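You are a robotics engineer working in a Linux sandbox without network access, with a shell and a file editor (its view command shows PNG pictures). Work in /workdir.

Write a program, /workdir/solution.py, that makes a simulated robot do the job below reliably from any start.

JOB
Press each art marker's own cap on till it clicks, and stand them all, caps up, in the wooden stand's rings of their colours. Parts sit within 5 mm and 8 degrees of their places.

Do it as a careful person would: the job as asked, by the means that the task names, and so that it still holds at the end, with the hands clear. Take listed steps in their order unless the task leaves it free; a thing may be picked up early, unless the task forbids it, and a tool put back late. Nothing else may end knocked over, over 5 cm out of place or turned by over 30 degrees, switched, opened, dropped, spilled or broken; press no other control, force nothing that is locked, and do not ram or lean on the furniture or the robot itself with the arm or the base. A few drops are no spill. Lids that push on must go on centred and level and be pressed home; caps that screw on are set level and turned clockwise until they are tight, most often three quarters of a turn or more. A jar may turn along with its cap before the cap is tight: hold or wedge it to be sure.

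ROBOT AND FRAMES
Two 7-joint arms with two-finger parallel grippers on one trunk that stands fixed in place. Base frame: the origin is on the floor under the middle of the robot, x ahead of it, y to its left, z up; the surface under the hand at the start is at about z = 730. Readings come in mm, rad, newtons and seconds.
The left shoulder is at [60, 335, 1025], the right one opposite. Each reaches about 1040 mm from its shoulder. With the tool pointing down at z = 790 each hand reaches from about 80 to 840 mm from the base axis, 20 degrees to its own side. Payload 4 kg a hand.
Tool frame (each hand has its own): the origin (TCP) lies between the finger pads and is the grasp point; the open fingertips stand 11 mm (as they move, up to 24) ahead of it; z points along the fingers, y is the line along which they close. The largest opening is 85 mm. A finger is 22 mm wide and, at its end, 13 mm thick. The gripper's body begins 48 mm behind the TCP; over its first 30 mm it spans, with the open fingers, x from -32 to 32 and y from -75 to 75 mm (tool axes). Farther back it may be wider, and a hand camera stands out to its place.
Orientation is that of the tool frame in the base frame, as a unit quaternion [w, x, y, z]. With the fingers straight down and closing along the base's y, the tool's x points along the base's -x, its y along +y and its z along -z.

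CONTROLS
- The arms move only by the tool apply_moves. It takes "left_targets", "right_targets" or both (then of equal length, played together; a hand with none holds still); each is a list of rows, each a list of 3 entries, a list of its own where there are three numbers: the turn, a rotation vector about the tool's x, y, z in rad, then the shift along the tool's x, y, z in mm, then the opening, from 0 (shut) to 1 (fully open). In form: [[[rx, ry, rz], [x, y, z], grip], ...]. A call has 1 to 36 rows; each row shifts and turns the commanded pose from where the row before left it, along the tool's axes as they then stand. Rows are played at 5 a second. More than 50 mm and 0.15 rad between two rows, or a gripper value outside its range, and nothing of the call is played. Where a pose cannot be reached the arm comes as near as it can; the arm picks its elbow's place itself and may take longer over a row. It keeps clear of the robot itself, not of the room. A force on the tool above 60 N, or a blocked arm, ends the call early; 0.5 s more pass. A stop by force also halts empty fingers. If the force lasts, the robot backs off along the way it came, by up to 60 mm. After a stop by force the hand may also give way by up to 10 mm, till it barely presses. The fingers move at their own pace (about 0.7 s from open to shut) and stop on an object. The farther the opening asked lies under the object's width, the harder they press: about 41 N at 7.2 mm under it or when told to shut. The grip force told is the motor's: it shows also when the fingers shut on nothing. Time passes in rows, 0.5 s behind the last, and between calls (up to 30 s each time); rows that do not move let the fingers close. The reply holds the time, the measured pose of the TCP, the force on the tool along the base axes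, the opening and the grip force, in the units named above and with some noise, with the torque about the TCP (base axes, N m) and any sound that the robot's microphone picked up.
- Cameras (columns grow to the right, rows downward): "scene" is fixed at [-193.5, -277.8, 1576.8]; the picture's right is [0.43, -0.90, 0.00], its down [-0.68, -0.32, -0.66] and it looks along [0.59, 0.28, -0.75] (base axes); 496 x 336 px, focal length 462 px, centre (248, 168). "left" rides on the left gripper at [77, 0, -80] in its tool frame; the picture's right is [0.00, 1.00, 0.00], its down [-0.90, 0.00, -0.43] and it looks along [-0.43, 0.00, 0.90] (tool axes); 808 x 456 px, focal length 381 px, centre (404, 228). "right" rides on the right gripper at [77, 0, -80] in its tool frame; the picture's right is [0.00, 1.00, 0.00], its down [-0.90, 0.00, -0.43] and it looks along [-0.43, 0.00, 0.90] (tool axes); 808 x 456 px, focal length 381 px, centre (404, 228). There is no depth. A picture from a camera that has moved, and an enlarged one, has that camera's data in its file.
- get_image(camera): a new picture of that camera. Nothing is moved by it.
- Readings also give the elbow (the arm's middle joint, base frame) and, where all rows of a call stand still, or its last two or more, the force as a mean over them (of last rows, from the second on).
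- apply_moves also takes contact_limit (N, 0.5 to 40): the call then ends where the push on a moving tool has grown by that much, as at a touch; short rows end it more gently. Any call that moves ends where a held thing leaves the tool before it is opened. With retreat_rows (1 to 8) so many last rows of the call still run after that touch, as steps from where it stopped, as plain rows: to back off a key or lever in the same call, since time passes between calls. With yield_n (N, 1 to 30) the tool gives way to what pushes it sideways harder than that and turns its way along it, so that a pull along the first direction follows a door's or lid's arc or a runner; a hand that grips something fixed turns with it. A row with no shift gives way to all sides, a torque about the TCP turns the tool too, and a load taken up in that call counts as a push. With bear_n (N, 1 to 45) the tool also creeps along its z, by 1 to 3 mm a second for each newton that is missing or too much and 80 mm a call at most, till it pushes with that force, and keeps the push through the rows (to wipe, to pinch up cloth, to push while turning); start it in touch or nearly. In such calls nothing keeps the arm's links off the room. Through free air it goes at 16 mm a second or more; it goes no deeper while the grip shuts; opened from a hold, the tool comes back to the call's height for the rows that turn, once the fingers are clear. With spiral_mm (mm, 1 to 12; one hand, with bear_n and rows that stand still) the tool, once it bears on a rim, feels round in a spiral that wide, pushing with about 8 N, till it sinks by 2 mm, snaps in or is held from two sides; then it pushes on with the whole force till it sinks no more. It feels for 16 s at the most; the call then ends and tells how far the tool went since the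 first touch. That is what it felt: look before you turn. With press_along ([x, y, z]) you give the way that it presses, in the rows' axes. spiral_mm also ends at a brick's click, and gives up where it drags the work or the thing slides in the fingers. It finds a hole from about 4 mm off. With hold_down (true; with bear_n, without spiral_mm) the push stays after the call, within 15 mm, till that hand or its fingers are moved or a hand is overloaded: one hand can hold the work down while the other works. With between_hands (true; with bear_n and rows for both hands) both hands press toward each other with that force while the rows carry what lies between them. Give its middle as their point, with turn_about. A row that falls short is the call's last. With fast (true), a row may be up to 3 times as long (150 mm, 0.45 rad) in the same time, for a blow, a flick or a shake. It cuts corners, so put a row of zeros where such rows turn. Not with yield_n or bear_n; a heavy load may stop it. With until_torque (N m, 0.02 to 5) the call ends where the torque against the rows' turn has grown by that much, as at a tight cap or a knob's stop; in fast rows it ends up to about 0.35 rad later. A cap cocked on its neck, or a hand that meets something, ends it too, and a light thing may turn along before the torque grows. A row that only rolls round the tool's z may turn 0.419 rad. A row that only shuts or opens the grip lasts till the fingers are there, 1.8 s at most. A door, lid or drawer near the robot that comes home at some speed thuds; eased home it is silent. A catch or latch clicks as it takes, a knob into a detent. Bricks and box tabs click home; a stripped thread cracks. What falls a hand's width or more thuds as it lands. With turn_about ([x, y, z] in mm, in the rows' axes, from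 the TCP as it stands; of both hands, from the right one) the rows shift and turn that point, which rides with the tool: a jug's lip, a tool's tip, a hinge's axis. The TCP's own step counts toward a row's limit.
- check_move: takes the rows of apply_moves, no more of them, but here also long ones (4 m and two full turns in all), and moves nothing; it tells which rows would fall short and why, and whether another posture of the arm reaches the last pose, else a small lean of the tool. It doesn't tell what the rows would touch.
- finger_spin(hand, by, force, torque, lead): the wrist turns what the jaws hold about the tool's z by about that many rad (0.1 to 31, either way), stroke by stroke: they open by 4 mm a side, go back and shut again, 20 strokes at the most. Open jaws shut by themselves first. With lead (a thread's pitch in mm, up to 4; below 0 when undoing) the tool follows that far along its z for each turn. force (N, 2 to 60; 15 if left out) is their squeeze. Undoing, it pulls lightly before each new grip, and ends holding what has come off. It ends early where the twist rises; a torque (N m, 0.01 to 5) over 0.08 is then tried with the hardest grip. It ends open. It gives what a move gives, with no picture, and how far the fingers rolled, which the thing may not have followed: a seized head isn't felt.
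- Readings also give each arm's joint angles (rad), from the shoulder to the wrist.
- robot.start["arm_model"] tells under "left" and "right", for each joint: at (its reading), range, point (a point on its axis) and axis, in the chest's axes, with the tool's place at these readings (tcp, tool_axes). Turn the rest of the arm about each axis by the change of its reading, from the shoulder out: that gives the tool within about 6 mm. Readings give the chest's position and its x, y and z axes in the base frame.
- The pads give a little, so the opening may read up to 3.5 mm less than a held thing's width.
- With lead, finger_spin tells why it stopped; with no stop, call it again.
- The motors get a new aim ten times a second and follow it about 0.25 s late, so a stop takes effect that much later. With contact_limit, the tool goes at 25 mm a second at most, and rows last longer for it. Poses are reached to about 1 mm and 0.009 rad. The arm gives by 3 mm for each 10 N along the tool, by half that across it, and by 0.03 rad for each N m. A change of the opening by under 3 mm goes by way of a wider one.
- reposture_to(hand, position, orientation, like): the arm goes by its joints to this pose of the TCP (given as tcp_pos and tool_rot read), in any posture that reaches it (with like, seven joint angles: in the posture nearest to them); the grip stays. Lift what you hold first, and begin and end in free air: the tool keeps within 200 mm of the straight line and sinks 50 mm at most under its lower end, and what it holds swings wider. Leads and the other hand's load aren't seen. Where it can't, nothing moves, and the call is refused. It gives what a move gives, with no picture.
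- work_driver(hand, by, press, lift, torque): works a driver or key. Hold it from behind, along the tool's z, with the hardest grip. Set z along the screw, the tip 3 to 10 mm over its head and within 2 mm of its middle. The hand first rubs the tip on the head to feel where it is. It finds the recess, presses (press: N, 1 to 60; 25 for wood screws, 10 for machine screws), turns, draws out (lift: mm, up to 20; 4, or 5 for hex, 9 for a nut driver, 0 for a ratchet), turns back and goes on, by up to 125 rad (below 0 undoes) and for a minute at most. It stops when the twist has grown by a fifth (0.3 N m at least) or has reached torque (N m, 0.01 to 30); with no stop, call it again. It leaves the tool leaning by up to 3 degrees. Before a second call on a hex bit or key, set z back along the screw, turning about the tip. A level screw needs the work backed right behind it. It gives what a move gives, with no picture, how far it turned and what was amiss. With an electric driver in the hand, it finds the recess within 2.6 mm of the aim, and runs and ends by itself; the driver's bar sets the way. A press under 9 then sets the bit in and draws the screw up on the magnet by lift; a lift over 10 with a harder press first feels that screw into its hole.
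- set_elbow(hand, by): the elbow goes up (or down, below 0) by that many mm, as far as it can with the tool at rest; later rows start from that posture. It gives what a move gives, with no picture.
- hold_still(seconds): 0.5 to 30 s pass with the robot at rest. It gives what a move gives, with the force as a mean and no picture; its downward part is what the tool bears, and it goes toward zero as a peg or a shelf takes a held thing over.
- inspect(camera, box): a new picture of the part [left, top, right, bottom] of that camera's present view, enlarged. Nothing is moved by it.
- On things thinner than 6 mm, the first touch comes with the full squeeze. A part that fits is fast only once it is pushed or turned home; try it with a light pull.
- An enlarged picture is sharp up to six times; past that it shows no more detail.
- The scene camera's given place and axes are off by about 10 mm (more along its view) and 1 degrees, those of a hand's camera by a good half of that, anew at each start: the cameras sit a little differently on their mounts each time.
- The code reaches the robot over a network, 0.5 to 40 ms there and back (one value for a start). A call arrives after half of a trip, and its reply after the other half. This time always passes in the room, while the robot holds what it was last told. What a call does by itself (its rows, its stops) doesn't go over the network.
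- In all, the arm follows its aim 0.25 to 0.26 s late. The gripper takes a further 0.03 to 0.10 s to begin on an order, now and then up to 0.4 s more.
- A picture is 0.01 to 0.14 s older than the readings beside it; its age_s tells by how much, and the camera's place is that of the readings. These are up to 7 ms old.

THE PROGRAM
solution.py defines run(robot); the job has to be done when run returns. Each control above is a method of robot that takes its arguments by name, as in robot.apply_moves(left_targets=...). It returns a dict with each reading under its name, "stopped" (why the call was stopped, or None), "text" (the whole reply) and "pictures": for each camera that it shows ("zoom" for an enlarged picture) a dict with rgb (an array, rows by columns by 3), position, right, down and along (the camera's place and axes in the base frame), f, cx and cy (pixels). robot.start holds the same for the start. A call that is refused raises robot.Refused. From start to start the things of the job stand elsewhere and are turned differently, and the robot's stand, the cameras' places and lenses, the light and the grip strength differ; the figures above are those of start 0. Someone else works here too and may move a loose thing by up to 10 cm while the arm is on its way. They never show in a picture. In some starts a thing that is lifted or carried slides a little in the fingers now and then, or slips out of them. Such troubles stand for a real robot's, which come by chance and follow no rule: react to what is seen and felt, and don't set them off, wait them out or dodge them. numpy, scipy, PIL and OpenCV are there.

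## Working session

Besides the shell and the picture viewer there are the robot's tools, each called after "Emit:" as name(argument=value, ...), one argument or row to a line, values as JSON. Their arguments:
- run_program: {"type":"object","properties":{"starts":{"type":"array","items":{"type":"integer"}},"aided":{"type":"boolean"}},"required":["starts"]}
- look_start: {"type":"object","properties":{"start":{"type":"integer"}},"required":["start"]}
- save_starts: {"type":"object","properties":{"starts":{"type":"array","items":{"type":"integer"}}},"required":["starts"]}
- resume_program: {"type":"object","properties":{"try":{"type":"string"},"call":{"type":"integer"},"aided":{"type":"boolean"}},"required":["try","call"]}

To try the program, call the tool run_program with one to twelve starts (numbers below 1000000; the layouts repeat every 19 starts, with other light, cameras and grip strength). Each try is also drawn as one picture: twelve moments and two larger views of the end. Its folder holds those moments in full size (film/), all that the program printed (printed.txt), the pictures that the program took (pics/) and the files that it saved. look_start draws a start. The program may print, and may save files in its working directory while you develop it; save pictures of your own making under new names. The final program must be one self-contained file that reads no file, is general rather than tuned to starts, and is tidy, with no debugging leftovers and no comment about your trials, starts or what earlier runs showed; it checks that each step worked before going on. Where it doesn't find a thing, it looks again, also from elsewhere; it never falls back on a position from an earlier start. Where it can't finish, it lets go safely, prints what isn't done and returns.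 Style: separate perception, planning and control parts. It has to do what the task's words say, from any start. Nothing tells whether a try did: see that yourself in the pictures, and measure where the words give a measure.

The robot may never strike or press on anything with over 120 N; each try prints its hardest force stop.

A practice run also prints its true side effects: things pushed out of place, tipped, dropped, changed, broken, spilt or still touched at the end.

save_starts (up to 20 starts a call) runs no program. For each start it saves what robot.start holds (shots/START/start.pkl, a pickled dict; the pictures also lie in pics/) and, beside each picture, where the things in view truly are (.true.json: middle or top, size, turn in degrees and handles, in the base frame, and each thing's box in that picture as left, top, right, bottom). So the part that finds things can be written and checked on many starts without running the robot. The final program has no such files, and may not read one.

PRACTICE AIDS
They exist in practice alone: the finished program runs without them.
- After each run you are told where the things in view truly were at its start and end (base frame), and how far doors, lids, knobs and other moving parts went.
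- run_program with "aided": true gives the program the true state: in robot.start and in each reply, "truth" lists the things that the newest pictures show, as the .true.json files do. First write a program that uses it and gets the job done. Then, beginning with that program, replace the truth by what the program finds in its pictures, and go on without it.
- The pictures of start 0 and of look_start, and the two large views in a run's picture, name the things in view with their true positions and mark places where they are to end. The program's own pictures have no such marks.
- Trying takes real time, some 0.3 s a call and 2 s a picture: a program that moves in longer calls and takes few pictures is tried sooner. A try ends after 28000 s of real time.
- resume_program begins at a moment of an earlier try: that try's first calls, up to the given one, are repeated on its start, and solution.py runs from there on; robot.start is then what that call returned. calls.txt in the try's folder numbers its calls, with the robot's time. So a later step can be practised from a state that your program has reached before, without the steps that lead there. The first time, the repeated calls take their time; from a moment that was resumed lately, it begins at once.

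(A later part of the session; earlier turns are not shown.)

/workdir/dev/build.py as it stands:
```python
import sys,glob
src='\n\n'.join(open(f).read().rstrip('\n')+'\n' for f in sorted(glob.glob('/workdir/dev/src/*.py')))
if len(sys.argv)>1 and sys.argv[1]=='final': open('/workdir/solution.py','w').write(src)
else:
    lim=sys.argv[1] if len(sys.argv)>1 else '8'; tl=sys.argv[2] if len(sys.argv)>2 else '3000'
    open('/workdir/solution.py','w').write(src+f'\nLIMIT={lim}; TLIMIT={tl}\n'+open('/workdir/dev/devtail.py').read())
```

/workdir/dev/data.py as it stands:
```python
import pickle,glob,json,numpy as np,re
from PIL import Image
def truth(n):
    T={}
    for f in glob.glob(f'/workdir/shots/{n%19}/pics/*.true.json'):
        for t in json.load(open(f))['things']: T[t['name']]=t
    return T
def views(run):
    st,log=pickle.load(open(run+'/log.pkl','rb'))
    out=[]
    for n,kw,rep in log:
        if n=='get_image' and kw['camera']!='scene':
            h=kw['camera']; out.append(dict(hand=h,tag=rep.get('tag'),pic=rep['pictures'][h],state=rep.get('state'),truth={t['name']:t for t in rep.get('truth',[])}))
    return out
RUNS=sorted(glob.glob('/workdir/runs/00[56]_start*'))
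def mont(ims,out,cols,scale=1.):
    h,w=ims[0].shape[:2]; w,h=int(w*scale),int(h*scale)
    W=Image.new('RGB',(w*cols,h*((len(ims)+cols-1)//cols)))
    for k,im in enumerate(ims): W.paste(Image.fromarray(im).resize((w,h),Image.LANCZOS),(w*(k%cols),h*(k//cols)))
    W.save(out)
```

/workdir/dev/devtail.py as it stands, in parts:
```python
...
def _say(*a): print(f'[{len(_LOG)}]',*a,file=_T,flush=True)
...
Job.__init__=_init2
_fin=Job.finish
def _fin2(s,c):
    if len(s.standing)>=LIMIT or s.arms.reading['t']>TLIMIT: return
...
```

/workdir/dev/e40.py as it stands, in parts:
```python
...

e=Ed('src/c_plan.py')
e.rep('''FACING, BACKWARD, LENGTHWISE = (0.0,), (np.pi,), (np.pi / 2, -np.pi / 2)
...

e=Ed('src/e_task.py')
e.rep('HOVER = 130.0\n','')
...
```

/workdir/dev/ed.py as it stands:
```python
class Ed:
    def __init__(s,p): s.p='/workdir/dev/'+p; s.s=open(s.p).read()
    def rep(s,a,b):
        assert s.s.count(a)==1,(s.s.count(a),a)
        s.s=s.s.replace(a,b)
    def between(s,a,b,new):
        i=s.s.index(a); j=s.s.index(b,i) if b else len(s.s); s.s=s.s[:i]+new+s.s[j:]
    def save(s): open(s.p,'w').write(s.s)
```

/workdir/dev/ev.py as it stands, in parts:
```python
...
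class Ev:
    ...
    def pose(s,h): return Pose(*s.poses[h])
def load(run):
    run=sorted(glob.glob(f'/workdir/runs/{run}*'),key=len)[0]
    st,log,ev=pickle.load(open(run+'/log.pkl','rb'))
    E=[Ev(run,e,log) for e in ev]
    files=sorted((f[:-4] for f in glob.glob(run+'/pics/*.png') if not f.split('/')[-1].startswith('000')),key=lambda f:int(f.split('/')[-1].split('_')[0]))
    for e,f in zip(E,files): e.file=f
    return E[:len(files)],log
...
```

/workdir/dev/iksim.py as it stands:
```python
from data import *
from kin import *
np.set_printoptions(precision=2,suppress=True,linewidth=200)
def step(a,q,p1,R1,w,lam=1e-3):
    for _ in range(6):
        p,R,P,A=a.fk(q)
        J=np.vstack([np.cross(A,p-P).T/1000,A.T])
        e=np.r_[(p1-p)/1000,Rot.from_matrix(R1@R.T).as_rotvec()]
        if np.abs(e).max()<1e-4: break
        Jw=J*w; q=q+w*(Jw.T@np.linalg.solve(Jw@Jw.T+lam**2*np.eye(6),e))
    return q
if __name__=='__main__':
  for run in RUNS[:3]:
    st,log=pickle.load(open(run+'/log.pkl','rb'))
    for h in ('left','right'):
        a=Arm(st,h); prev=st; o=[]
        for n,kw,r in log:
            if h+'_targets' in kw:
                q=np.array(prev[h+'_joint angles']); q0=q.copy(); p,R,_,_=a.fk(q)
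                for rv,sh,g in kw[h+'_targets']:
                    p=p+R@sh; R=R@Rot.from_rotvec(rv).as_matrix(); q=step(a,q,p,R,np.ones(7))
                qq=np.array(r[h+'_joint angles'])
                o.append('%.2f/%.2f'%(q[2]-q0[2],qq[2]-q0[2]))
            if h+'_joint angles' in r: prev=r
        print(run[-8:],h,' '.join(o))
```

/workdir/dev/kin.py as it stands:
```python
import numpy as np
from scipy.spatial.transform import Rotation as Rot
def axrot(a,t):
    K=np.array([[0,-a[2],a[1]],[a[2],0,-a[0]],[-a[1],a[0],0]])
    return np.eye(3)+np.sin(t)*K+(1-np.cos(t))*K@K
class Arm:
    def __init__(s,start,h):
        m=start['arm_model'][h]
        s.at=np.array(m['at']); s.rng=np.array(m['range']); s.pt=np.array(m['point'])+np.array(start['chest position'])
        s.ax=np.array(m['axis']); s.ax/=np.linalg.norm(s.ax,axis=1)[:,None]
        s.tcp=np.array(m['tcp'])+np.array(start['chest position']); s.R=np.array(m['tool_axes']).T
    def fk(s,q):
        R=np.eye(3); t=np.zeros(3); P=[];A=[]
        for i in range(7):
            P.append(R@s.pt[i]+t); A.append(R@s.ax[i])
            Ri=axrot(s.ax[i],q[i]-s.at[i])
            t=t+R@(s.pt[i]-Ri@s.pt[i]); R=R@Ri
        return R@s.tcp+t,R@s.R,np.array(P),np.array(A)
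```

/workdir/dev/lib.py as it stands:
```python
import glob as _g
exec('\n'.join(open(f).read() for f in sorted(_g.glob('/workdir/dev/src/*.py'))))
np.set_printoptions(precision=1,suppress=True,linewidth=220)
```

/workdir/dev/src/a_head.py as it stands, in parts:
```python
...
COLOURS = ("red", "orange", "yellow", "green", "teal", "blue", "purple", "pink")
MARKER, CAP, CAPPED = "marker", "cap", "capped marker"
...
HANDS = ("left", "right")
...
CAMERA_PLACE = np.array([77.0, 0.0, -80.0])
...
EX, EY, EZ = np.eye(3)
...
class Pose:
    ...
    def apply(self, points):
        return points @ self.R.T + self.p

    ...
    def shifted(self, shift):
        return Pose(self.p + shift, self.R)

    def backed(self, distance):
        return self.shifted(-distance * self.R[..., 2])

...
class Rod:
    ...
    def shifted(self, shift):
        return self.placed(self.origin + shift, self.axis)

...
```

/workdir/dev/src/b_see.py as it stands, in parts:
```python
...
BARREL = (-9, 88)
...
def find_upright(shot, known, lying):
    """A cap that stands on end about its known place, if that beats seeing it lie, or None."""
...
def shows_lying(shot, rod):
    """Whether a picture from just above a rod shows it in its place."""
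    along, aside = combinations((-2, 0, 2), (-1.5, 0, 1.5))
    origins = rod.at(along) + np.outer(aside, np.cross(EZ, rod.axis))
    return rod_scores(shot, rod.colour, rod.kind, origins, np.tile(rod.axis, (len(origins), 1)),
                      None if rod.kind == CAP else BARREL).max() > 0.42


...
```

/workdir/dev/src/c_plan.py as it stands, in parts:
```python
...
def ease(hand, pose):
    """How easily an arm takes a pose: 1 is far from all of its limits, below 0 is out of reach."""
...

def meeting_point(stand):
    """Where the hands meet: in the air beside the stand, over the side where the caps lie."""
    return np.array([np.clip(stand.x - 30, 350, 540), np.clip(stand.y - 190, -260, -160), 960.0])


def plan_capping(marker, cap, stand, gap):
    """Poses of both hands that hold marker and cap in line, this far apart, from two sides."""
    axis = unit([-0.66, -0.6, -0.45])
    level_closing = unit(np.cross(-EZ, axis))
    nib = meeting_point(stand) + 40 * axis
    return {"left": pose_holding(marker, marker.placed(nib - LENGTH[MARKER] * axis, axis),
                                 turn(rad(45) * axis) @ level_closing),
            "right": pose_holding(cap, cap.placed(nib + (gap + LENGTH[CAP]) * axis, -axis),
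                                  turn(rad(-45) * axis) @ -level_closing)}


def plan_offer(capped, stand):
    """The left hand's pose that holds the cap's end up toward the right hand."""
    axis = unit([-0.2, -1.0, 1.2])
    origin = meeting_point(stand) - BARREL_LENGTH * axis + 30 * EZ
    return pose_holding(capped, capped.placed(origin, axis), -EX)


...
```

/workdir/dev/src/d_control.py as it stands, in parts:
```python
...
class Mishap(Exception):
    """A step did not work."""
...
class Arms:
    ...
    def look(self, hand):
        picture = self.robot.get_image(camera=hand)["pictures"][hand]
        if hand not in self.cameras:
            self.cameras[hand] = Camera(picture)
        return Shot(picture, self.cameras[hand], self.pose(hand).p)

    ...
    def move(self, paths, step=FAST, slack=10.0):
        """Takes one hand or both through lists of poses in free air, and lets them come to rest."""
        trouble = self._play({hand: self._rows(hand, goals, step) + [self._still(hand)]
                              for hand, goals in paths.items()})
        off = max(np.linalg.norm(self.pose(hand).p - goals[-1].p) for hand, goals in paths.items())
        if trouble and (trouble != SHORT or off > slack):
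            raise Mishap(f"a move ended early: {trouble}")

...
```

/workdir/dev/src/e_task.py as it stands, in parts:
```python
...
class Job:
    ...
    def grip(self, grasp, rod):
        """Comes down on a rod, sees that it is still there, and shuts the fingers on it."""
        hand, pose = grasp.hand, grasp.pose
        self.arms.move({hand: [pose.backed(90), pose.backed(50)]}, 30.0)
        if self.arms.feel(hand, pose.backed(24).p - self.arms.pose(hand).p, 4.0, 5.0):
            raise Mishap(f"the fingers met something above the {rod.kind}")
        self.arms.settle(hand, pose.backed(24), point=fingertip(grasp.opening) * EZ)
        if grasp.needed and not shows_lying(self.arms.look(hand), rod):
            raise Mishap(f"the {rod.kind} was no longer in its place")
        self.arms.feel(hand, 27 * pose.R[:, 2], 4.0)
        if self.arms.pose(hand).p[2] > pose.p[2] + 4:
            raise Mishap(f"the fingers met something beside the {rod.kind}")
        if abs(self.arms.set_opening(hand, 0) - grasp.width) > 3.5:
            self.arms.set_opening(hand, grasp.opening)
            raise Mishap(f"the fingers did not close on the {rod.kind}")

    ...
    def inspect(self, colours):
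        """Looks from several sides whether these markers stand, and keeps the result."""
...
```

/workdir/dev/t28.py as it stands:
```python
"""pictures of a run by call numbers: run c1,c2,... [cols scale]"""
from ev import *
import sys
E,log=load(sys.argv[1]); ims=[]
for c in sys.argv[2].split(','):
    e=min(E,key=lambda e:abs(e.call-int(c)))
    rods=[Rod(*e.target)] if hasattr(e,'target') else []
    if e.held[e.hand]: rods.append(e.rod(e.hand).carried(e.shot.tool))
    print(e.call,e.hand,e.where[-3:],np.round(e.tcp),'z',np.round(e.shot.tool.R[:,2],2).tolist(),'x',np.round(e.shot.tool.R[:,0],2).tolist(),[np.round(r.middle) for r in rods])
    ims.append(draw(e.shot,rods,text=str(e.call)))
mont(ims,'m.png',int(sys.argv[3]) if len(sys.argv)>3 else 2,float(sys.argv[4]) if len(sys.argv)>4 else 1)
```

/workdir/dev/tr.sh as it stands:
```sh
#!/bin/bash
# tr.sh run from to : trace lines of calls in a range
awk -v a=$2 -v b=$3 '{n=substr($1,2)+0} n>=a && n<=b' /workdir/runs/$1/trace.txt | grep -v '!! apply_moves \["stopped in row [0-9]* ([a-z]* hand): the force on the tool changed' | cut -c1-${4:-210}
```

```bash
cd /workdir/dev; python - <<'EOF'
from ed import Ed
e=Ed('src/e_task.py')
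e.rep('''        if grasp.needed and not shows_lying(self.arms.look(hand), rod):
            raise Mishap(f"the {rod.kind} was no longer in its place")
''','''        shot = grasp.needed and self.arms.look(hand)
        if shot and not shows_lying(shot, rod):
            if rod.kind == CAP:
                self.lying[rod.colour, CAP] = find_upright(shot, rod, None) or rod
            raise Mishap(f"the {rod.kind} did not lie in its place")
''')
e.save()
EOF
ls ../shots | head -30; ls ../shots/0 ../shots/0/pics; python - <<'EOF'
import json,glob
f=glob.glob('/workdir/shots/0/**/*scene*.true.json',recursive=True)[0]
d=json.load(open(f)); print(str(d)[:300]); 
for t in (d if isinstance(d,list) else d.get('things')):
    if 'marker' not in t['name'] and 'cap' not in t['name']: print(t)
EOF
```

```text
0
1
10
11
12
13
14
15
16
17
18
2
3
4
5
6
7
8
9
../shots/0:
pics
start.pkl

../shots/0/pics:
000_left.json
000_left.png
000_left.true.json
000_right.json
000_right.png
000_right.true.json
000_scene.json
000_scene.png
000_scene.true.json
{'time_s': 0.0, 'things': [{'name': 'marker stand', 'centre': [388.0, -24.0, 761.0], 'size': [184.0, 96.0, 62.0], 'yaw': 88.0, 'tilt': 0, 'foot_top_z': [730.0, 792.0], 'box': [211, 168, 305, 238]}, {'name': 'red art marker', 'centre': [485.0, 242.0, 738.0], 'size': [15.0, 15.0, 134.0], 'yaw': -87.0,
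```

```bash
cd /workdir/dev; python - <<'EOF'
import json,glob
for n in range(19):
    T={}
    for f in glob.glob(f'/workdir/shots/{n}/**/*.true.json',recursive=True):
        for t in json.load(open(f))['things']: T[t['name']]=t
    if n==0: print([k for k in T if 'art marker' not in k])
    s=T['marker stand']['centre']
    print(n,'stand',s[:2],T['marker stand']['yaw'],[(k[:16],[round(a-b) for a,b in zip(v['centre'][:2],s)],v.get('size'),v.get('foot_top_z')) for k,v in T.items() if 'marker' not in k and 'cap' not in k][:4])
EOF
python t28.py 014_start42 5,10,454 2 0.8
```

```text
['marker stand']
0 stand [388.0, -24.0] 88.0 []
1 stand [633.0, -52.0] 179.0 []
2 stand [376.0, -1.0] -37.0 []
3 stand [353.0, 8.0] 32.0 []
4 stand [401.0, 14.0] 170.0 []
5 stand [482.0, -27.0] -164.0 []
6 stand [680.0, -34.0] 5.0 []
7 stand [456.0, 6.0] -28.0 []
8 stand [405.0, -16.0] 166.0 []
9 stand [461.0, -36.0] -20.0 []
10 stand [485.0, -61.0] 88.0 []
11 stand [395.0, 34.0] 79.0 []
12 stand [455.0, 38.0] 92.0 []
13 stand [468.0, 54.0] -173.0 []
14 stand [503.0, -8.0] -139.0 []
15 stand [499.0, -22.0] 119.0 []
16 stand [396.0, -19.0] 126.0 []
17 stand [352.0, -17.0] 45.0 []
18 stand [458.0, 109.0] 146.0 []
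3 right ['run', 'run', 'survey'] [ 333. -170. 1081.] z [0.0, 0.0, -1.0] x [-1.0, -0.0, -0.0] []
10 left ['survey', 'learn_camera', 'view'] [ 404.   -5. 1015.] z [0.0, -0.0, -1.0] x [0.0, -1.0, 0.0] []
454 left ['press_cap', 'try_cap', 'check_hold'] [ 374. -158.  983.] z [0.81, -0.21, -0.55] x [-0.54, -0.64, -0.55] [array([ 388., -163.,  972.])]
```

```bash
cd /workdir; ls runs/014_start42 runs/014_start42/film | head -40
```

```text
runs/014_start42:
calls.txt
film
film.png
log.pkl
pics
printed.txt
solution.py
trace.txt

runs/014_start42/film:
00_0s.png
01_56s.png
02_112s.png
03_178s.png
04_283s.png
05_449s.png
06_694s.png
07_857s.png
08_1061s.png
09_1311s.png
10_1617s.png
11_1957s.png
```

View /workdir/runs/014_start42/film.png

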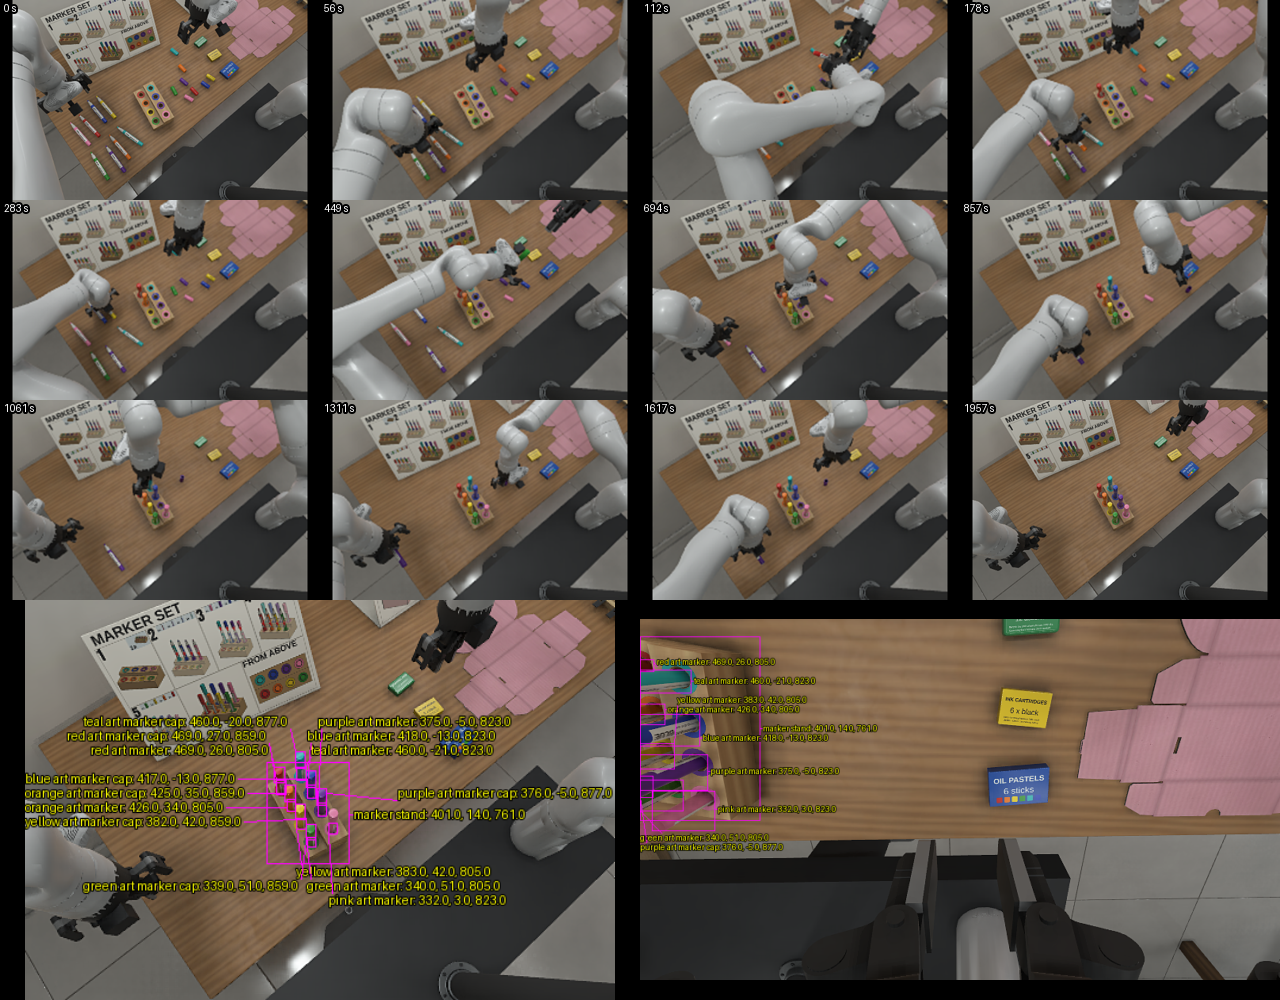

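```bash
cd /workdir/dev; cat > t36.py <<'EOF'
from ev import *
import json
p=json.load(open(glob.glob('/workdir/runs/014_start42/pics/000_scene.json')[0]))
def ray(u,v): return np.array(p['right'])*(u-p['cx'])/p['f']+np.array(p['down'])*(v-p['cy'])/p['f']+np.array(p['along'])
o=np.array(p['position'])
for uv in((76,147),(248,76)):
    r=ray(*uv); print(o+r*(730-o[2])/r[2])
r=ray(46,29); b=o+ray(76,147)*(730-o[2])/ray(76,147)[2]; print('top',o+r*(b[1]-o[1])/r[1])
for run in ('014_start42','014_start39','014_start44','014_start41'):
  E,log=load(run)
  seen=set()
  for e in E:
    if ('try_cap' in e.where or 'hand_over' in e.where) and e.where[-2] not in seen:
        seen.add(e.where[-2])
        for h in HANDS:
            P=e.pose(h); d=np.array([*e.stand[:2],0])
            print(run,np.round(e.stand[:2]),e.where[-2],h,'tcp',P.p-d,'cam',P.apply(CAMERA_PLACE)-d,'wrist',P.backed(309).p-d,'ease %.2f'%ease(h,P),[ '%.2f'%ease(h,P.shifted(dx*EX)) for dx in (30,60,90)])
EOF
python t36.py
```

```text
[750.9 289.6 730. ]
[ 622.7 -210.   730. ]
top [-3517.8   289.6  5257.3]
014_start42 [400.  15.] try_cap left tcp [ -18.9 -167.5  985. ] cam [-126.3 -181.2 1009.7] wrist [-215.8  -52.2 1193.4] ease 1.00 ['1.00', '1.00', '1.00']
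014_start42 [400.  15.] try_cap right tcp [ -84.7 -253.3  933.5] cam [ -14.4 -264.8 1018.7] wrist [  -9.2 -478.5 1131.1] ease 1.00 ['1.00', '1.00', '1.00']
014_start42 [400.  15.] hand_over left tcp [ -25.9 -154.2  973.1] cam [ -34.3 -132.3 1081.6] wrist [ -22.7   99.2 1149.9] ease -0.39 ['-0.13', '0.12', '0.37']
014_start42 [400.  15.] hand_over right tcp [ -47.  -288.5 1110.4] cam [  26.9 -341.6 1174.1] wrist [ -58.9 -486.  1347.7] ease 1.00 ['1.00', '1.00', '1.00']
014_start39 [633. -52.] try_cap left tcp [ -89.5 -166.8  984.1] cam [-197.3 -187.1 1001.4] wrist [-305.9  -67.5 1180.9] ease 1.00 ['1.00', '1.00', '1.00']
014_start39 [633. -52.] try_cap right tcp [-145.4 -254.9  932.1] cam [ -74.4 -265.3 1016.8] wrist [ -66.6 -478.2 1130.7] ease 1.00 ['1.00', '1.00', '1.00']
014_start39 [633. -52.] hand_over left tcp [ -89.5 -153.7  979.7] cam [ -99.2 -141.5 1089.6] wrist [ -88.8   83.1 1178.2] ease 1.00 ['1.00', '1.00', '1.00']
014_start39 [633. -52.] hand_over right tcp [-105.  -289.1 1108.1] cam [ -13.5 -328.9 1156.8] wrist [ -42.8 -481.  1342.2] ease 0.43 ['0.24', '-0.03', '-0.46']
014_start44 [680. -34.] try_cap left tcp [-125.3 -158.3  991.3] cam [-230.3 -162.4 1027.1] wrist [-290.2  -21.2 1213.8] ease 0.81 ['0.80', '0.83', '0.90']
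014_start44 [680. -34.] try_cap right tcp [-191.  -253.7  932.2] cam [-122.8 -272.7 1017.8] wrist [-128.5 -492.3 1118.3] ease 1.00 ['1.00', '1.00', '1.00']
014_start44 [680. -34.] hand_over left tcp [-133.  -146.5  966.1] cam [-139.4 -105.8 1069.2] wrist [-122.2  133.7 1096. ] ease 0.94 ['1.00', '1.00', '1.00']
014_start44 [680. -34.] hand_over right tcp [-156.8 -288.7 1108.3] cam [ -83.2 -342.5 1171.8] wrist [-169.9 -487.  1344.9] ease 1.00 ['1.00', '1.00', '1.00']
014_start41 [353.   8.] try_cap left tcp [   2.3 -165.7  985.4] cam [-105.2 -181.  1009. ] wrist [-198.1  -55.  1192.9] ease 1.00 ['1.00', '1.00', '1.00']
014_start41 [353.   8.] try_cap right tcp [ -53.9 -255.1  934.5] cam [  19.3 -256.3 1018. ] wrist [  42.1 -461.6 1143.4] ease 1.00 ['1.00', '1.00', '1.00']
014_start41 [353.   8.] hand_over left tcp [   0.5 -153.   975.6] cam [  -8.  -131.4 1084.2] wrist [   3.8   99.8 1153.2] ease -0.49 ['-0.28', '-0.03', '0.22']
014_start41 [353.   8.] hand_over right tcp [ -20.8 -290.2 1110.4] cam [  53.2 -343.6 1173.6] wrist [ -32.2 -487.7 1347.8] ease 1.00 ['1.00', '1.00', '1.00']
```

```bash
cd /workdir/dev; sed -n 60,140p fake.py; cat t2.py | head -18
```

```text
        s.t+=2
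        return s.reply()
    def set_elbow(s,hand,by):
        p=s.pose(hand); s.q[hand]=step(s.arm[hand],easy_posture(hand,p)[0],p.p,p.R,np.ones(7)); return s.reply()
    def hold_still(s,seconds): return s.reply()
def simulate(n,change=None):
    st,L=rods(n); L={(r.colour,r.kind):r for r in L}
    for c in COLOURS:
        if (c,CAP) not in L: L[c,CAP]=L['red',CAP].shifted(np.array([0,55.,0])); L[c,CAP].colour=c
    if change: change(st,L)
    f=Fake(n); j=Job(f); f.job=j; j.arms.cameras={h:None for h in HANDS}
    lib.find_stand=lambda shot:st; lib.calibrate=lambda *a:True; lib.find_held=lambda shot,g:g
    def fl(shot,c,k,*a):
        if (c,k) in j.lying: return j.lying[c,k]
        return L.get((c,k)) if c not in j.standing else None
    lib.find_lying=fl; lib.shows_mouth=lambda *a:True; lib.shows_shifted=lambda *a:False; lib.shows_lying=lambda *a:True; lib.find_taken=lambda shots,m:np.concatenate([r.at(np.linspace(0,LENGTH[r.kind],20)) for r in j.lying.values()]+[np.zeros((1,3))]); lib.rod_score=lambda *a,**k:1.0; lib.shows_standing=lambda shot,seat:seat.colour in j.standing; lib.find_offered=lambda shot,g,c:g
    lib.find_clutter=lambda shot,rod:np.zeros((0,3))
    j.arms.look=lambda h:types.SimpleNamespace(classes_at=lambda p:np.full(p.shape[:-1],WOOD),tool=f.pose(h))
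    def feel(h,shift,force,step=CREEP):
        who=[x.name for x in traceback.extract_stack() if hasattr(Job,x.name)][-1]; d=np.linalg.norm(shift)
        go={'grip':d-3,'try_cap':39,'pass_on':d,'set_down':50}.get(who,HOLE_DEPTH+12)
        f.feeling=True; j.arms.move({h:[f.pose(h).shifted(unit(shift)*go)]},15); f.feeling=False; j.arms.sounds='snap'
        if who in('grip','lower_into_ring','try_cap'): f.sw.append((who[:2]+h[0],f.swivel(h)))
        return who!='pass_on'
    j.arms.feel=feel
    so=j.arms.set_opening
    def set_opening(h,o):
        if o==0: f.w[h]=f.w[h]-8 if 45<f.w[h]<60 else 16.5
        return so(h,o)
    j.arms.set_opening=set_opening
    if os.environ.get('BACK'):
        seen=set()
        def hw(held):
            new=held.colour not in seen and COLOURS.index(held.colour)%3==n%3; seen.add(held.colour); return not new
        lib.hangs_well=hw
    if os.environ.get('LAY'):
        done=set(); ns=j.next_step
        def ns2(c):
            l,r=(j.held[h] and j.held[h].kind for h in HANDS)
            if (r,c) not in done and r:
                done.add((r,c))
                if r==CAP:
                    for h in HANDS:
                        k=j.held[h]; R=turn(rad([-34,30,0,15][(COLOURS.index(c)+n+(h=='left'))%4])*EY); j.held[h]=k.placed(14*EZ+R@(k.origin-14*EZ),R@k.axis)
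                return j.empty_hands()
            ns(c)
        j.next_step=ns2
    j.run()
    return f,j
if __name__=='__main__':
    for n in map(int,sys.argv[1:]):
        f,j=simulate(n); lim=dict(far=10,q1=.3,q3=.3,q4=.05,q5=.3,q6=.1,q7=.15,bend=.2,hand=20,rod=8,arm=3,elf=15,repq=-1.5,like=-.1,repdev=-40)
        print(n,len(j.standing),'t%.0f'%f.t,'rep',f.rep,' '.join('%s %.0f..%.0f'%(k,min(v for a,v in f.sw if a==k),max(v for a,v in f.sw if a==k)) for k in ('grl','grr','trr','lor')))
        for k,(v,w) in f.worst.items():
            if v<lim[k[1:]]: print('     ',k,'%.2f'%v,*w)
from data import *
from lib import *
import time
def rods(n):
    T=truth(n); out=[]
    for c in COLOURS:
        for kind,name,off in ((MARKER,' art marker',90),(CAP,' art marker cap',-90)):
            t=T.get(c+name)
            if t:
                a=level(rad(t['yaw']+off)); m=np.array(t['centre'][:2]+[LYING_HEIGHT[kind]])
                out.append(Rod(c,kind,m-a*LENGTH[kind]/2,a))
    s=T['marker stand']
    return Stand(*s['centre'][:2],rad(s['yaw'])),out
if __name__=='__main__':
  for n in range(19):
    st,L=rods(n); todo=list(COLOURS); standing=[]; o=''; t0=time.time()
    while todo:
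        c=next_colour(todo,L,st,standing); todo.remove(c); o+=' '+c[:2]
```

```bash
cd /workdir/dev; python - <<'EOF'
from ed import Ed
e=Ed('fake.py')
e.rep("lib.find_clutter=lambda","lib.find_upright=lambda *a:None; lib.find_clutter=lambda")
e.rep("        go={'grip':d-3,","        if who=='grip' and step==5.0: j.arms.move({h:[f.pose(h).shifted(shift)]},15); return False\n        go={'grip':d-3,")
e.save()
EOF
(timeout 280 python fake.py 0 1 3 6 13 > a.txt 2>&1 &); timeout 280 python fake.py 10 17 18 14 > b.txt 2>&1; sleep 15; cat a.txt b.txt | cut -c1-200
```

```text
10 8 t624 rep 17 grl 25..42 grr 22..35 trr 32..67 lor 35..51
      self 7.15 hand_over pass_on [ 459. -219.  979.] [ 451. -280. 1025.]
17 8 t653 rep 22 grl 24..38 grr 22..34 trr 32..66 lor 33..70
      self 7.14 hand_over pass_on [ 354. -175.  979.] [ 346. -236. 1025.]
18 8 t647 rep 16 grl 27..37 grr 19..35 trr 30..68 lor 49..60
14 8 t663 rep 16 grl 26..37 grr 19..35 trr 32..67 lor 42..67
```

```bash
cd /workdir/dev; cat a.txt | cut -c1-200; python - <<'EOF'
from ed import Ed
e=Ed('src/c_plan.py')
e.between('def meeting_point','def plan_capping','''def meeting_point(stand, reach):
    """Where the hands meet: beside the stand, and well over the table, in case something falls."""
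    x, y = np.clip(stand.x + 30, 390, reach), np.clip(stand.y - 190, -260, -160)
    return np.array([x, y, 960.0])


''')
e.rep("nib = meeting_point(stand) + 40 * axis","nib = meeting_point(stand, 660.0) + 40 * axis")
e.rep("origin = meeting_point(stand) - BARREL","origin = meeting_point(stand, 560.0) - BARREL")
e.save()
EOF
(timeout 500 python fake.py 0 1 3 6 13 > a.txt 2>&1 &); timeout 500 python fake.py 10 17 18 14 15 > b.txt 2>&1; sleep 25; echo NEW; cat a.txt b.txt | cut -c1-200
```

```text
NEW
0 8 t638 rep 18 grl 25..41 grr 25..37 trr 32..73 lor 37..49
      self 7.14 hand_over pass_on [ 422. -182.  979.] [ 414. -243. 1025.]
1 8 t648 rep 8 grl 28..48 grr 18..30 trr 54..74 lor 49..130
      rq1 -2.45 press_cap [-339. -472.  660.] [ 0.5  0.2 -0.8]
      rq3 -4.09 stand_up lower_into_ring [610. -26. 884.] [ 0.1 -0.1 -1. ]
      rq4 -5.52 stand_up bring_over_ring [ 601.  -31. 1064.] [ 0.1 -0.  -1. ]
      rq5 -3.04 hand_over [ 209. -391.  939.] [ 0.2  0.5 -0.9]
      rq6 -8.35 stand_up lower_into_ring [610. -26. 884.] [ 0.1 -0.1 -1. ]
      rq7 -1.59 stand_up bring_over_ring [ 601.  -31. 1064.] [ 0.1 -0.  -1. ]
      rfar 1.22 press_cap [ 659. -332. 1014.] [-0.2  0.7 -0.6]
      self 1.29 hand_over make_way go [ 669. -217.  986.] [ 560. -363. 1030.]
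      -repq -8.68 fetch pick_up approach travel go [492. 273. 884.] [ 594. -173.  990.]
      -repdev -963.21 fetch pick_up approach travel go [492. 273. 884.] [ 213. -401. 1845.]
3 8 t652 rep 21 grl 24..41 grr 21..35 trr 32..70 lor 35..68
      self 7.15 hand_over pass_on [ 394. -150.  979.] [ 386. -211. 1025.]
6 8 t644 rep 5 grl 24..49 grr 13..50 trr 41..76 lor 30..60
      rq4 -0.24 press_cap [ 655. -296. 1041.] [-0.3  0.7 -0.6]
      rq6 -0.22 press_cap [ 655. -296. 1041.] [-0.3  0.7 -0.6]
      rfar 1.18 press_cap [ 643. -310. 1031.] [-0.3  0.7 -0.6]
13 8 t651 rep 13 grl 26..42 grr 21..36 trr 32..76 lor 35..65
10 8 t619 rep 14 grl 23..41 grr 20..35 trr 32..69 lor 33..51
      rq6 0.02 press_cap [ 546. -320. 1029.] [-0.5  0.5 -0.7]
      self 7.15 hand_over pass_on [ 519. -219.  979.] [ 511. -280. 1025.]
17 8 t651 rep 21 grl 24..38 grr 22..34 trr 32..67 lor 35..70
      self 7.15 hand_over pass_on [ 394. -175.  979.] [ 386. -236. 1025.]
18 8 t645 rep 15 grl 24..44 grr 16..35 trr 27..62 lor 44..56
14 8 t657 rep 13 grl 25..46 grr 20..35 trr 32..69 lor 42..66
15 8 t638 rep 15 grl 21..43 grr 16..34 trr 32..61 lor 35..51
```

```bash
cd /workdir/dev; python - <<'EOF'
from ed import Ed
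e=Ed('src/c_plan.py')
e.between('def meeting_point','def plan_capping','''def meeting_point(stand):
    """Where the hands meet: beside the stand, and well over the table, in case something falls."""
    return np.array([np.clip(stand.x + 30, 390, 550), np.clip(stand.y - 190, -260, -160), 960.0])


''')
e.rep("meeting_point(stand, 660.0)","meeting_point(stand)")
e.rep("meeting_point(stand, 560.0)","meeting_point(stand)")
e.save()
EOF
(timeout 560 python -u fake.py 1 6 5 7 9 > a.txt 2>&1 &); BACK=1 timeout 560 python -u fake.py 6 1 14 12 0 > b.txt 2>&1; sleep 5; echo NEW; cat a.txt b.txt | cut -c1-200
```

```text
NEW
1 8 t642 rep 6 grl 20..47 grr 20..38 trr 56..74 lor 53..65
6 8 t646 rep 6 grl 24..46 grr 13..50 trr 32..78 lor 29..66
      rfar 3.75 press_cap make_way go [ 708. -171.  990.] [-0.1  0.2 -1. ]
5 8 t660 rep 15 grl 19..42 grr 18..36 trr 32..62 lor 43..63
7 8 t634 rep 14 grl 24..39 grr 17..35 trr 32..56 lor 17..53
      self 7.15 hand_over pass_on [ 490. -152.  979.] [ 482. -213. 1025.]
9 8 t627 rep 12 grl 20..41 grr 15..35 trr 32..74 lor 26..51
A step did not work: the marker hung badly in the fingers.
A step did not work: the marker hung badly in the fingers.
A step did not work: the marker hung badly in the fingers.
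6 8 t767 rep 6 grl 24..46 grr 13..50 trr 32..78 lor 30..66
      rfar 3.75 press_cap make_way go [ 708. -171.  990.] [-0.1  0.2 -1. ]
A step did not work: the marker hung badly in the fingers.
A step did not work: the marker hung badly in the fingers.
A step did not work: the marker hung badly in the fingers.
1 8 t762 rep 6 grl 20..47 grr 20..37 trr 55..74 lor 52..65
A step did not work: the marker hung badly in the fingers.
A step did not work: the marker hung badly in the fingers.
14 8 t740 rep 13 grl 25..46 grr 20..35 trr 32..69 lor 42..65
A step did not work: the marker hung badly in the fingers.
A step did not work: the marker hung badly in the fingers.
A step did not work: the marker hung badly in the fingers.
12 8 t740 rep 15 grl 23..41 grr 21..35 trr 32..68 lor 32..49
A step did not work: the marker hung badly in the fingers.
A step did not work: the marker hung badly in the fingers.
A step did not work: the marker hung badly in the fingers.
0 8 t746 rep 18 grl 25..41 grr 25..37 trr 32..73 lor 37..49
      self 7.14 hand_over pass_on [ 422. -182.  979.] [ 414. -243. 1025.]
```

```bash
cd /workdir/dev; python - <<'EOF'
from ed import Ed
e=Ed('devtail.py')
e.rep("_fin=Job.finish\n","""_sur=Job.survey
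def _sur2(s):
    resumed=s.arms.reading['t']>5; _sur(s)
    if resumed: s.inspect(COLOURS); _say('standing',s.standing)
Job.survey=_sur2
_up=find_upright
def find_upright(shot,known,lying):
    r=_up(shot,known,lying)
    if r: _say('   UPRIGHT',r.colour,r.origin)
    return r
_cg=choose_grasp
def choose_grasp(rod,obs):
    g=_cg(rod,obs)
    if not(g.needed and g.feasible): _say('   grasp',g.hand,'gap %.1f'%g.gap,g.feasible,g.needed,'station %.0f'%((g.pose.backed(-17).p-rod.origin)@rod.axis),'z',np.round(g.pose.R[:,2],2).tolist())
    return g
_fin=Job.finish
""")
e.save()
EOF
python build.py 8 2500; sed -n 474,484p ../runs/014_start42/calls.txt; sed -n 352,358p ../runs/014_start36/calls.txt; ./tr.sh 014_start36 300 356 | grep -v held | tail -8; ./tr.sh 014_start42 470 484
```

```text
474 777.2 s apply_moves
475 778.9 s apply_moves
476 783.0 s apply_moves
477 784.1 s apply_moves
478 785.9 s apply_moves
479 789.6 s apply_moves
480 792.2 s reposture_to
481 793.1 s apply_moves
482 797.2 s apply_moves
483 798.5 s apply_moves
484 798.5 s get_image
352 599.0 s apply_moves
353 600.0 s apply_moves
354 600.0 s get_image
355 601.8 s apply_moves
356 603.3 s apply_moves
357 604.7 s apply_moves
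358 604.7 s get_image
[324]    feel right False went 30.8 of 32.0 z 1028.1 F [ 0.7  0.5 -0.5] tip None
[327] > stand_up t=559 sw 79 54
[340]    feel right True went 49.4 of 62.0 z 903.4 F [-0.3 -0.2  0.4] tip [287.7 -46.4 754.5]
[343] > finish blue t=586 sw 29 37
[343] > fetch blue marker t=586 sw 29 37
[354]    lying blue marker NOT SEEN
[355] MISHAP fetch the marker was no longer in its place
[355] > fetch blue marker t=602 sw 40 17
[476]    feel left True went 46.1 of 70.0 z 755.8 F [ 0.4 -0.1  0.8] tip [271.1 270.8 738.4]
[484] > search purple cap t=798 sw 46 29
```

Emit:
resume_program(
  try="014_start42",
  call=478,
)

```text
start 42: the program ran to its end; ended at 1196 s after 239 calls; force stops 0; side effects: none; picture: runs/015_start42/film.png
truly, at the start (base frame, mm): marker stand middle [401.0, 14.0, 761.0], turned 170.0 degrees; red art marker middle [511.0, 275.0, 738.0], turned -83.0 degrees; orange art marker middle [358.0, 228.0, 738.0], turned -86.0 degrees; yellow art marker middle [535.0, 173.0, 738.0], turned -87.0 degrees; green art marker middle [348.0, 334.0, 738.0], turned -92.0 degrees; teal art marker middle [367.0, 169.0, 738.0], turned -74.0 degrees; blue art marker middle [544.0, 215.0, 738.0], turned -87.0 degrees; purple art marker middle [330.0, 269.0, 738.0], turned -90.0 degrees; pink art marker middle [506.0, 324.0, 738.0], turned -85.0 degrees; red art marker cap middle [344.0, -174.0, 740.0], turned 91.0 degrees; orange art marker cap middle [464.0, -208.0, 740.0], turned 92.0 degrees; yellow art marker cap middle [347.0, -277.0, 740.0], turned 103.0 degrees; green art marker cap middle [403.0, -106.0, 740.0], turned 77.0 degrees; teal art marker cap middle [553.0, -237.0, 740.0], turned 98.0 degrees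; blue art marker cap middle [336.0, -234.0, 740.0], turned 103.0 degrees; purple art marker cap middle [408.0, -169.0, 740.0], turned 98.0 degrees
truly, at the end (base frame, mm): marker stand middle [401.0, 14.0, 761.0], turned 170.0 degrees; red art marker middle [469.0, 26.0, 805.0], turned -89.0 degrees; orange art marker middle [426.0, 34.0, 805.0], turned -47.0 degrees; yellow art marker middle [383.0, 41.0, 805.0], turned -44.0 degrees; green art marker middle [341.0, 49.0, 805.0], turned -50.0 degrees; teal art marker middle [461.0, -21.0, 823.0], turned -70.0 degrees; blue art marker middle [418.0, -14.0, 823.0], turned -20.0 degrees; purple art marker middle [375.0, -6.0, 823.0], turned -24.0 degrees; pink art marker middle [331.0, 2.0, 823.0], turned -20.0 degrees; red art marker cap middle [470.0, 27.0, 859.0], turned 176.0 degrees; orange art marker cap middle [425.0, 35.0, 859.0], turned -135.0 degrees; yellow art marker cap middle [383.0, 42.0, 859.0], turned -133.0 degrees; green art marker cap middle [340.0, 50.0, 859.0], turned -141.0 degrees; teal art marker cap middle [460.0, -20.0, 877.0], turned -160.0 degrees; blue art marker cap middle [417.0, -13.0, 877.0], turned -121.0 degrees; purple art marker cap middle [374.0, -6.0, 877.0], turned -109.0 degrees
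A step did not work: the cap had slid in the right hand.
A step did not work: the cap had slid in the right hand.
All markers are capped and stand.
```

Emit:
resume_program(
  try="014_start36",
  call=355,
)

```text
start 36: the program ran to its end; ended at 2290 s after 1036 calls; force stops 0; side effects: none; picture: runs/016_start36/film.png
truly, at the start (base frame, mm): marker stand middle [352.0, -17.0, 761.0], turned 45.0 degrees; red art marker middle [496.0, 217.0, 738.0], turned -91.0 degrees; orange art marker middle [271.0, 180.0, 738.0], turned -83.0 degrees; yellow art marker middle [456.0, 112.0, 738.0], turned -86.0 degrees; green art marker middle [286.0, 278.0, 738.0], turned -84.0 degrees; teal art marker middle [275.0, 116.0, 738.0], turned -88.0 degrees; blue art marker middle [535.0, 175.0, 738.0], turned -93.0 degrees; purple art marker middle [285.0, 224.0, 738.0], turned -86.0 degrees; pink art marker middle [464.0, 280.0, 738.0], turned -94.0 degrees; red art marker cap middle [267.0, -205.0, 740.0], turned 83.0 degrees; orange art marker cap middle [400.0, -249.0, 740.0], turned 95.0 degrees; yellow art marker cap middle [274.0, -341.0, 740.0], turned 104.0 degrees; green art marker cap middle [403.0, -149.0, 740.0], turned 85.0 degrees; teal art marker cap middle [357.0, -323.0, 740.0], turned 84.0 degrees; blue art marker cap middle [281.0, -251.0, 740.0], turned 97.0 degrees; purple art marker cap middle [394.0, -207.0, 740.0], turned 102.0 degrees
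truly, at the end (base frame, mm): marker stand middle [352.0, -16.0, 761.0], turned 45.0 degrees; red art marker middle [322.0, -80.0, 805.0], turned -91.0 degrees; orange art marker middle [354.0, -49.0, 805.0], turned 1.0 degrees; yellow art marker middle [384.0, -17.0, 805.0], turned 139.0 degrees; green art marker middle [415.0, 13.0, 805.0], turned 8.0 degrees; teal art marker middle [288.0, -46.0, 823.0], turned -94.0 degrees; blue art marker middle [319.0, -15.0, 823.0], turned 102.0 degrees; purple art marker middle [349.0, 16.0, 823.0], turned -145.0 degrees; pink art marker middle [381.0, 48.0, 823.0], turned -113.0 degrees; red art marker cap middle [348.0, -203.0, 738.0], turned -99.0 degrees; orange art marker cap middle [354.0, -48.0, 859.0], turned -162.0 degrees; yellow art marker cap middle [384.0, -16.0, 859.0], turned -180.0 degrees; green art marker cap middle [415.0, 13.0, 859.0], turned 63.0 degrees; teal art marker cap middle [288.0, -45.0, 877.0], turned 165.0 degrees; blue art marker cap middle [320.0, -14.0, 877.0], turned 137.0 degrees; purple art marker cap middle [350.0, 17.0, 877.0], turned 121.0 degrees
A step did not work: the marker was not seen from close by.
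A step did not work: the fingers met something beside the cap.
A step did not work: the fingers met something beside the cap.
A step did not work: the fingers met something beside the cap.
A step did not work: the fingers met something beside the cap.
A step did not work: the fingers met something beside the cap.
A step did not work: the marker was not found.
A step did not work: the fingers met something beside the cap.
A step did not work: the fingers met something beside the cap.
A step did not work: the fingers met something beside the cap.
A step did not work: the fingers met something beside the cap.
A step did not work: the fingers met something beside the cap.
A step did not work: the fingers met something beside the cap.
A step did not work: the marker was not found.
A step did not work: the fingers met something beside the cap.
A step did not work: the fingers met something beside the cap.
A step did not work: the fingers met something beside the cap.
A step did not work: the marker was not found.
Not done: red
```

```bash
cd /workdir/dev; ./tr.sh 015_start42 0 240 | grep -v "feel\|> " | head -40; echo; ./tr.sh 016_start36 0 330 200 | grep -v "held\|feel right False\|offered" | head -110
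```

```text
[24]    standing purple NOT SEEN
[24]    standing pink NOT SEEN
[31]    standing purple NOT SEEN
[31]    standing pink NOT SEEN
[37]    standing purple NOT SEEN
[37]    standing pink NOT SEEN
[42]    standing purple NOT SEEN
[42]    standing pink NOT SEEN
[42] standing ['red', 'orange', 'yellow', 'green', 'teal', 'blue']
[53]    held marker mid [ 1.4  0.  19.7] d [ 0.2  1.5 -0.4] daxis [ 0.  -0.6 -0.1] score 0.82
[66]    held cap mid [ 0.1  0.2 18.8] d [-0.8  0.2 -0.6] daxis [ 0.   1.1 -0.3] score 1.00
[73]    held marker mid [ 1.7  0.  19.4] d [ 0.3 -0.  -0.3] daxis [-0.   0.7 -0. ] score 0.54
[74]    held cap mid [ 0.2 -0.1 18.6] d [ 0.1 -0.3 -0.2] daxis [-0.   0.2  0.3] score 0.96
[74]    offered dnib [-1.2  0.2 -0.5] score 0.44
[77]    !! apply_moves ['heard: snap', "stopped in row 19 (right hand): the force on the tool changed by as much as was asked; the commanded pose now lies on the row's line, as far along as the tool got"]
[84]    held capped marker mid [ 5.5  0.1 19.8] d [1.  0.6 0.9] daxis [ 0.  -0.3 -0. ] score 0.81
[96]    held capped marker mid [ 7.8  0.  73.1] d [ 0.8 -1.3 -2.2] daxis [ 0.   1.2 -0. ] score 0.74
[117]    held marker mid [-1.3  0.1 16.5] d [ 0.1 -0.9 -0.2] daxis [-0.  -1.2  0.1] score 0.80
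[128]    held cap mid [-0.3  0.1 17.4] d [-0.4  0.7  0.6] daxis [0.  1.3 0. ] score 0.89
[134]    held marker mid [-1.4 -0.  16.2] d [-0.1 -0.1 -0.3] daxis [ 0.  -0.7 -0. ] score 0.79
[135]    held cap mid [-8.8  0.3  4.7] d [ -8.5   0.2 -12.7] daxis [ 0.   9.4 -0.2] score 0.90
[148] MISHAP press_cap the cap had slid in the right hand
[163]    held cap mid [-9.2 -0.1 17.9] d [-10.3  -0.8   0.2] daxis [-0. 12.  0.] score 0.73
[174] MISHAP fetch the cap had slid in the right hand
[191]    held cap mid [-1.   0.  18.2] d [-0.7  0.5  0.7] daxis [ 0.   1.2 -0. ] score 0.89
[198]    held marker mid [-1.4 -0.  16.4] d [0.  0.  0.2] daxis [-0.   0.3  0.1] score 0.79
[199]    held cap mid [-1.  -0.1 18.2] d [-0.  -0.1  0. ] daxis [-0.   0.   0.2] score 0.89
[199]    offered dnib [-1.2  2.1 -0.5] score 0.49
[202]    !! apply_moves ['heard: snap', "stopped in row 19 (right hand): the force on the tool changed by as much as was asked; the commanded pose now lies on the row's line, as far along as the tool got"]
[209]    held capped marker mid [ 1.4 -0.  15.7] d [-0.   0.6 -0.1] daxis [ 0.  -0.8 -0.2] score 0.25
[221]    held capped marker mid [ 6.   0.3 73.7] d [0.7 0.3 0.1] daxis [-0.6  0.5  0.1] score 1.00

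[0] > survey t=590 sw 40 18
[22] > inspect t=636 sw 27 15
[25]    standing red NOT SEEN
[25]    standing orange NOT SEEN
[25]    standing yellow NOT SEEN
[25]    standing green NOT SEEN
[25]    standing blue NOT SEEN
[25]    standing purple NOT SEEN
[25]    standing pink NOT SEEN
[32]    standing red NOT SEEN
[32]    standing orange NOT SEEN
[32]    standing yellow NOT SEEN
[32]    standing green NOT SEEN
[32]    standing blue NOT SEEN
[32]    standing purple NOT SEEN
[32]    standing pink NOT SEEN
[38]    standing red NOT SEEN
[38]    standing orange NOT SEEN
[38]    standing yellow NOT SEEN
[38]    standing green NOT SEEN
[38]    standing blue NOT SEEN
[38]    standing purple NOT SEEN
[38]    standing pink NOT SEEN
[43]    standing red NOT SEEN
[43]    standing orange NOT SEEN
[43]    standing yellow NOT SEEN
[43]    standing green NOT SEEN
[43]    standing blue NOT SEEN
[43]    standing purple NOT SEEN
[43]    standing pink NOT SEEN
[43] standing ['teal']
[43] > finish orange t=678 sw 41 27
[43] > fetch orange marker t=678 sw 41 27
[49]    grasp left gap 1.3 True False station 102 z [0.0, 0.0, -1.0]
[53]    grasp left gap 1.0 True False station 102 z [0.0, 0.0, -1.0]
[56]    grasp left gap 1.3 True False station 102 z [0.0, 0.0, -1.0]
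[59]    grasp left gap 1.3 True False station 102 z [0.0, 0.0, -1.0]
[62] MISHAP fetch the marker was not seen from close by
[62] > fetch orange marker t=734 sw 2 35
[66]    grasp left gap 1.3 True False station 102 z [0.0, 0.0, -1.0]
[70]    grasp left gap 1.3 True False station 102 z [0.0, 0.0, -1.0]
[72]    feel left False went 25.5 of 25.5 z 777.7 F [ 0.6  0.3 -0.4] tip None
[74]    feel left True went 24.2 of 27.0 z 754.0 F [-0.4  0.6  0.7] tip None
[76] > lay_down left t=766 sw 29 35
[85]    feel left True went 48.7 of 70.0 z 754.4 F [0.  0.  0.5] tip [ 500.6 -163.7  737.4]
[87] > fetch orange marker t=790 sw 29 35
[92]    feel left False went 28.7 of 27.9 z 777.0 F [ 0.7 -0.4  0.4] tip None
[95]    feel left True went 23.9 of 27.0 z 754.0 F [-0.3 -1.3  0. ] tip None
[98] > fetch orange cap t=809 sw 3 35
[110]    feel right True went 18.3 of 27.0 z 762.2 F [-0.8 -0.4 -0.4] tip None
[111] MISHAP fetch the fingers met something beside the cap
[111] > fetch orange cap t=834 sw 10 33
[120]    feel right True went 18.8 of 27.0 z 761.9 F [-0.3  1.   0.5] tip None
[121] MISHAP fetch the fingers met something beside the cap
[121] > fetch orange cap t=847 sw 10 24
[130]    feel right True went 18.5 of 27.0 z 762.0 F [0.2 0.  1.4] tip None
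[131] MISHAP fetch the fingers met something beside the cap
[131] > fetch orange cap t=861 sw 10 36
[141]    feel right True went 18.9 of 27.0 z 762.1 F [ 0.1 -0.2  1.6] tip None
[142] MISHAP fetch the fingers met something beside the cap
[142] > fetch orange cap t=875 sw 10 21
[151]    feel right True went 18.6 of 27.0 z 762.0 F [0.4 0.5 1.1] tip None
[152] MISHAP fetch the fingers met something beside the cap
[152] > lay_down left t=888 sw 10 21
[163]    feel left True went 46.5 of 70.0 z 756.3 F [-1.1 -0.6  1.3] tip [517.3 -24.3 740.6]
[165] > finish yellow t=914 sw 27 22
[165] > fetch yellow marker t=914 sw 27 22
[174]    feel left False went 25.3 of 24.6 z 778.3 F [ 0.1 -0.1 -0.1] tip None
[178]    feel left True went 23.7 of 27.0 z 756.1 F [-0.3  0.   0.3] tip None
[181] > fetch yellow cap t=940 sw 25 21
[191]    feel right True went 22.8 of 27.0 z 755.8 F [ 0.  -0.3  0.2] tip None
[194] > press_cap t=960 sw 33 30
[203]    !! apply_moves ['heard: snap', "stopped in row 19 (right hand): the force on the tool changed by as much as was asked; the commanded pose now lies on the row's line, as far along as the tool 
[203]    feel right True went 46.4 of 55.0 z 962.6 F [ 0.2 -1.7 -0.1] tip [ 363.7 -227.1  940.4]
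[205] > hand_over t=982 sw 37 62
[217] > stand_up t=1001 sw 40 33
[219] REFUSED reposture_to it found no way there; nothing moved
[228]    feel right True went 49.6 of 62.0 z 884.1 F [ 1.  -0.6  1.1] tip [383.4 -17.7 736. ]
[231] > finish green t=1029 sw -61 39
[231] > fetch green marker t=1029 sw -61 39
[231] > search green marker t=1029 sw -61 39
[248]    feel left False went 27.1 of 26.6 z 779.4 F [0.5 0.8 0.6] tip None
[254]    feel left True went 23.1 of 27.0 z 755.4 F [ 0.1 -0.3 -0.1] tip None
[257] > fetch green cap t=1078 sw 35 29
[262]    grasp right gap 6.4 True False station 21 z [-0.03, -0.17, -0.98]
[266]    grasp right gap 4.6 True False station 21 z [-0.04, -0.26, -0.97]
[271]    feel right True went 23.6 of 27.0 z 753.2 F [-0.8 -0.7  0.6] tip None
[273] > lay_down right t=1105 sw 41 33
[284]    feel right True went 51.6 of 70.0 z 755.6 F [-0.2 -0.4  0.8] tip [ 388.6 -161.3  739.7]
[286] > fetch green cap t=1128 sw 41 31
[298]    feel right True went 24.3 of 27.0 z 756.4 F [-0.9 -0.4  0.4] tip None
[301] > press_cap t=1150 sw 41 34
[311]    !! apply_moves ['heard: snap', "stopped in row 19 (right hand): the force on the tool changed by as much as was asked; the commanded pose now lies on the row's line, as far along as the tool 
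[311]    feel right True went 46.0 of 55.0 z 962.1 F [ 0.1 -0.3  0.1] tip [ 363.8 -228.4  941. ]
[313] > hand_over t=1176 sw 46 60
[325] > stand_up t=1195 sw 86 27
```

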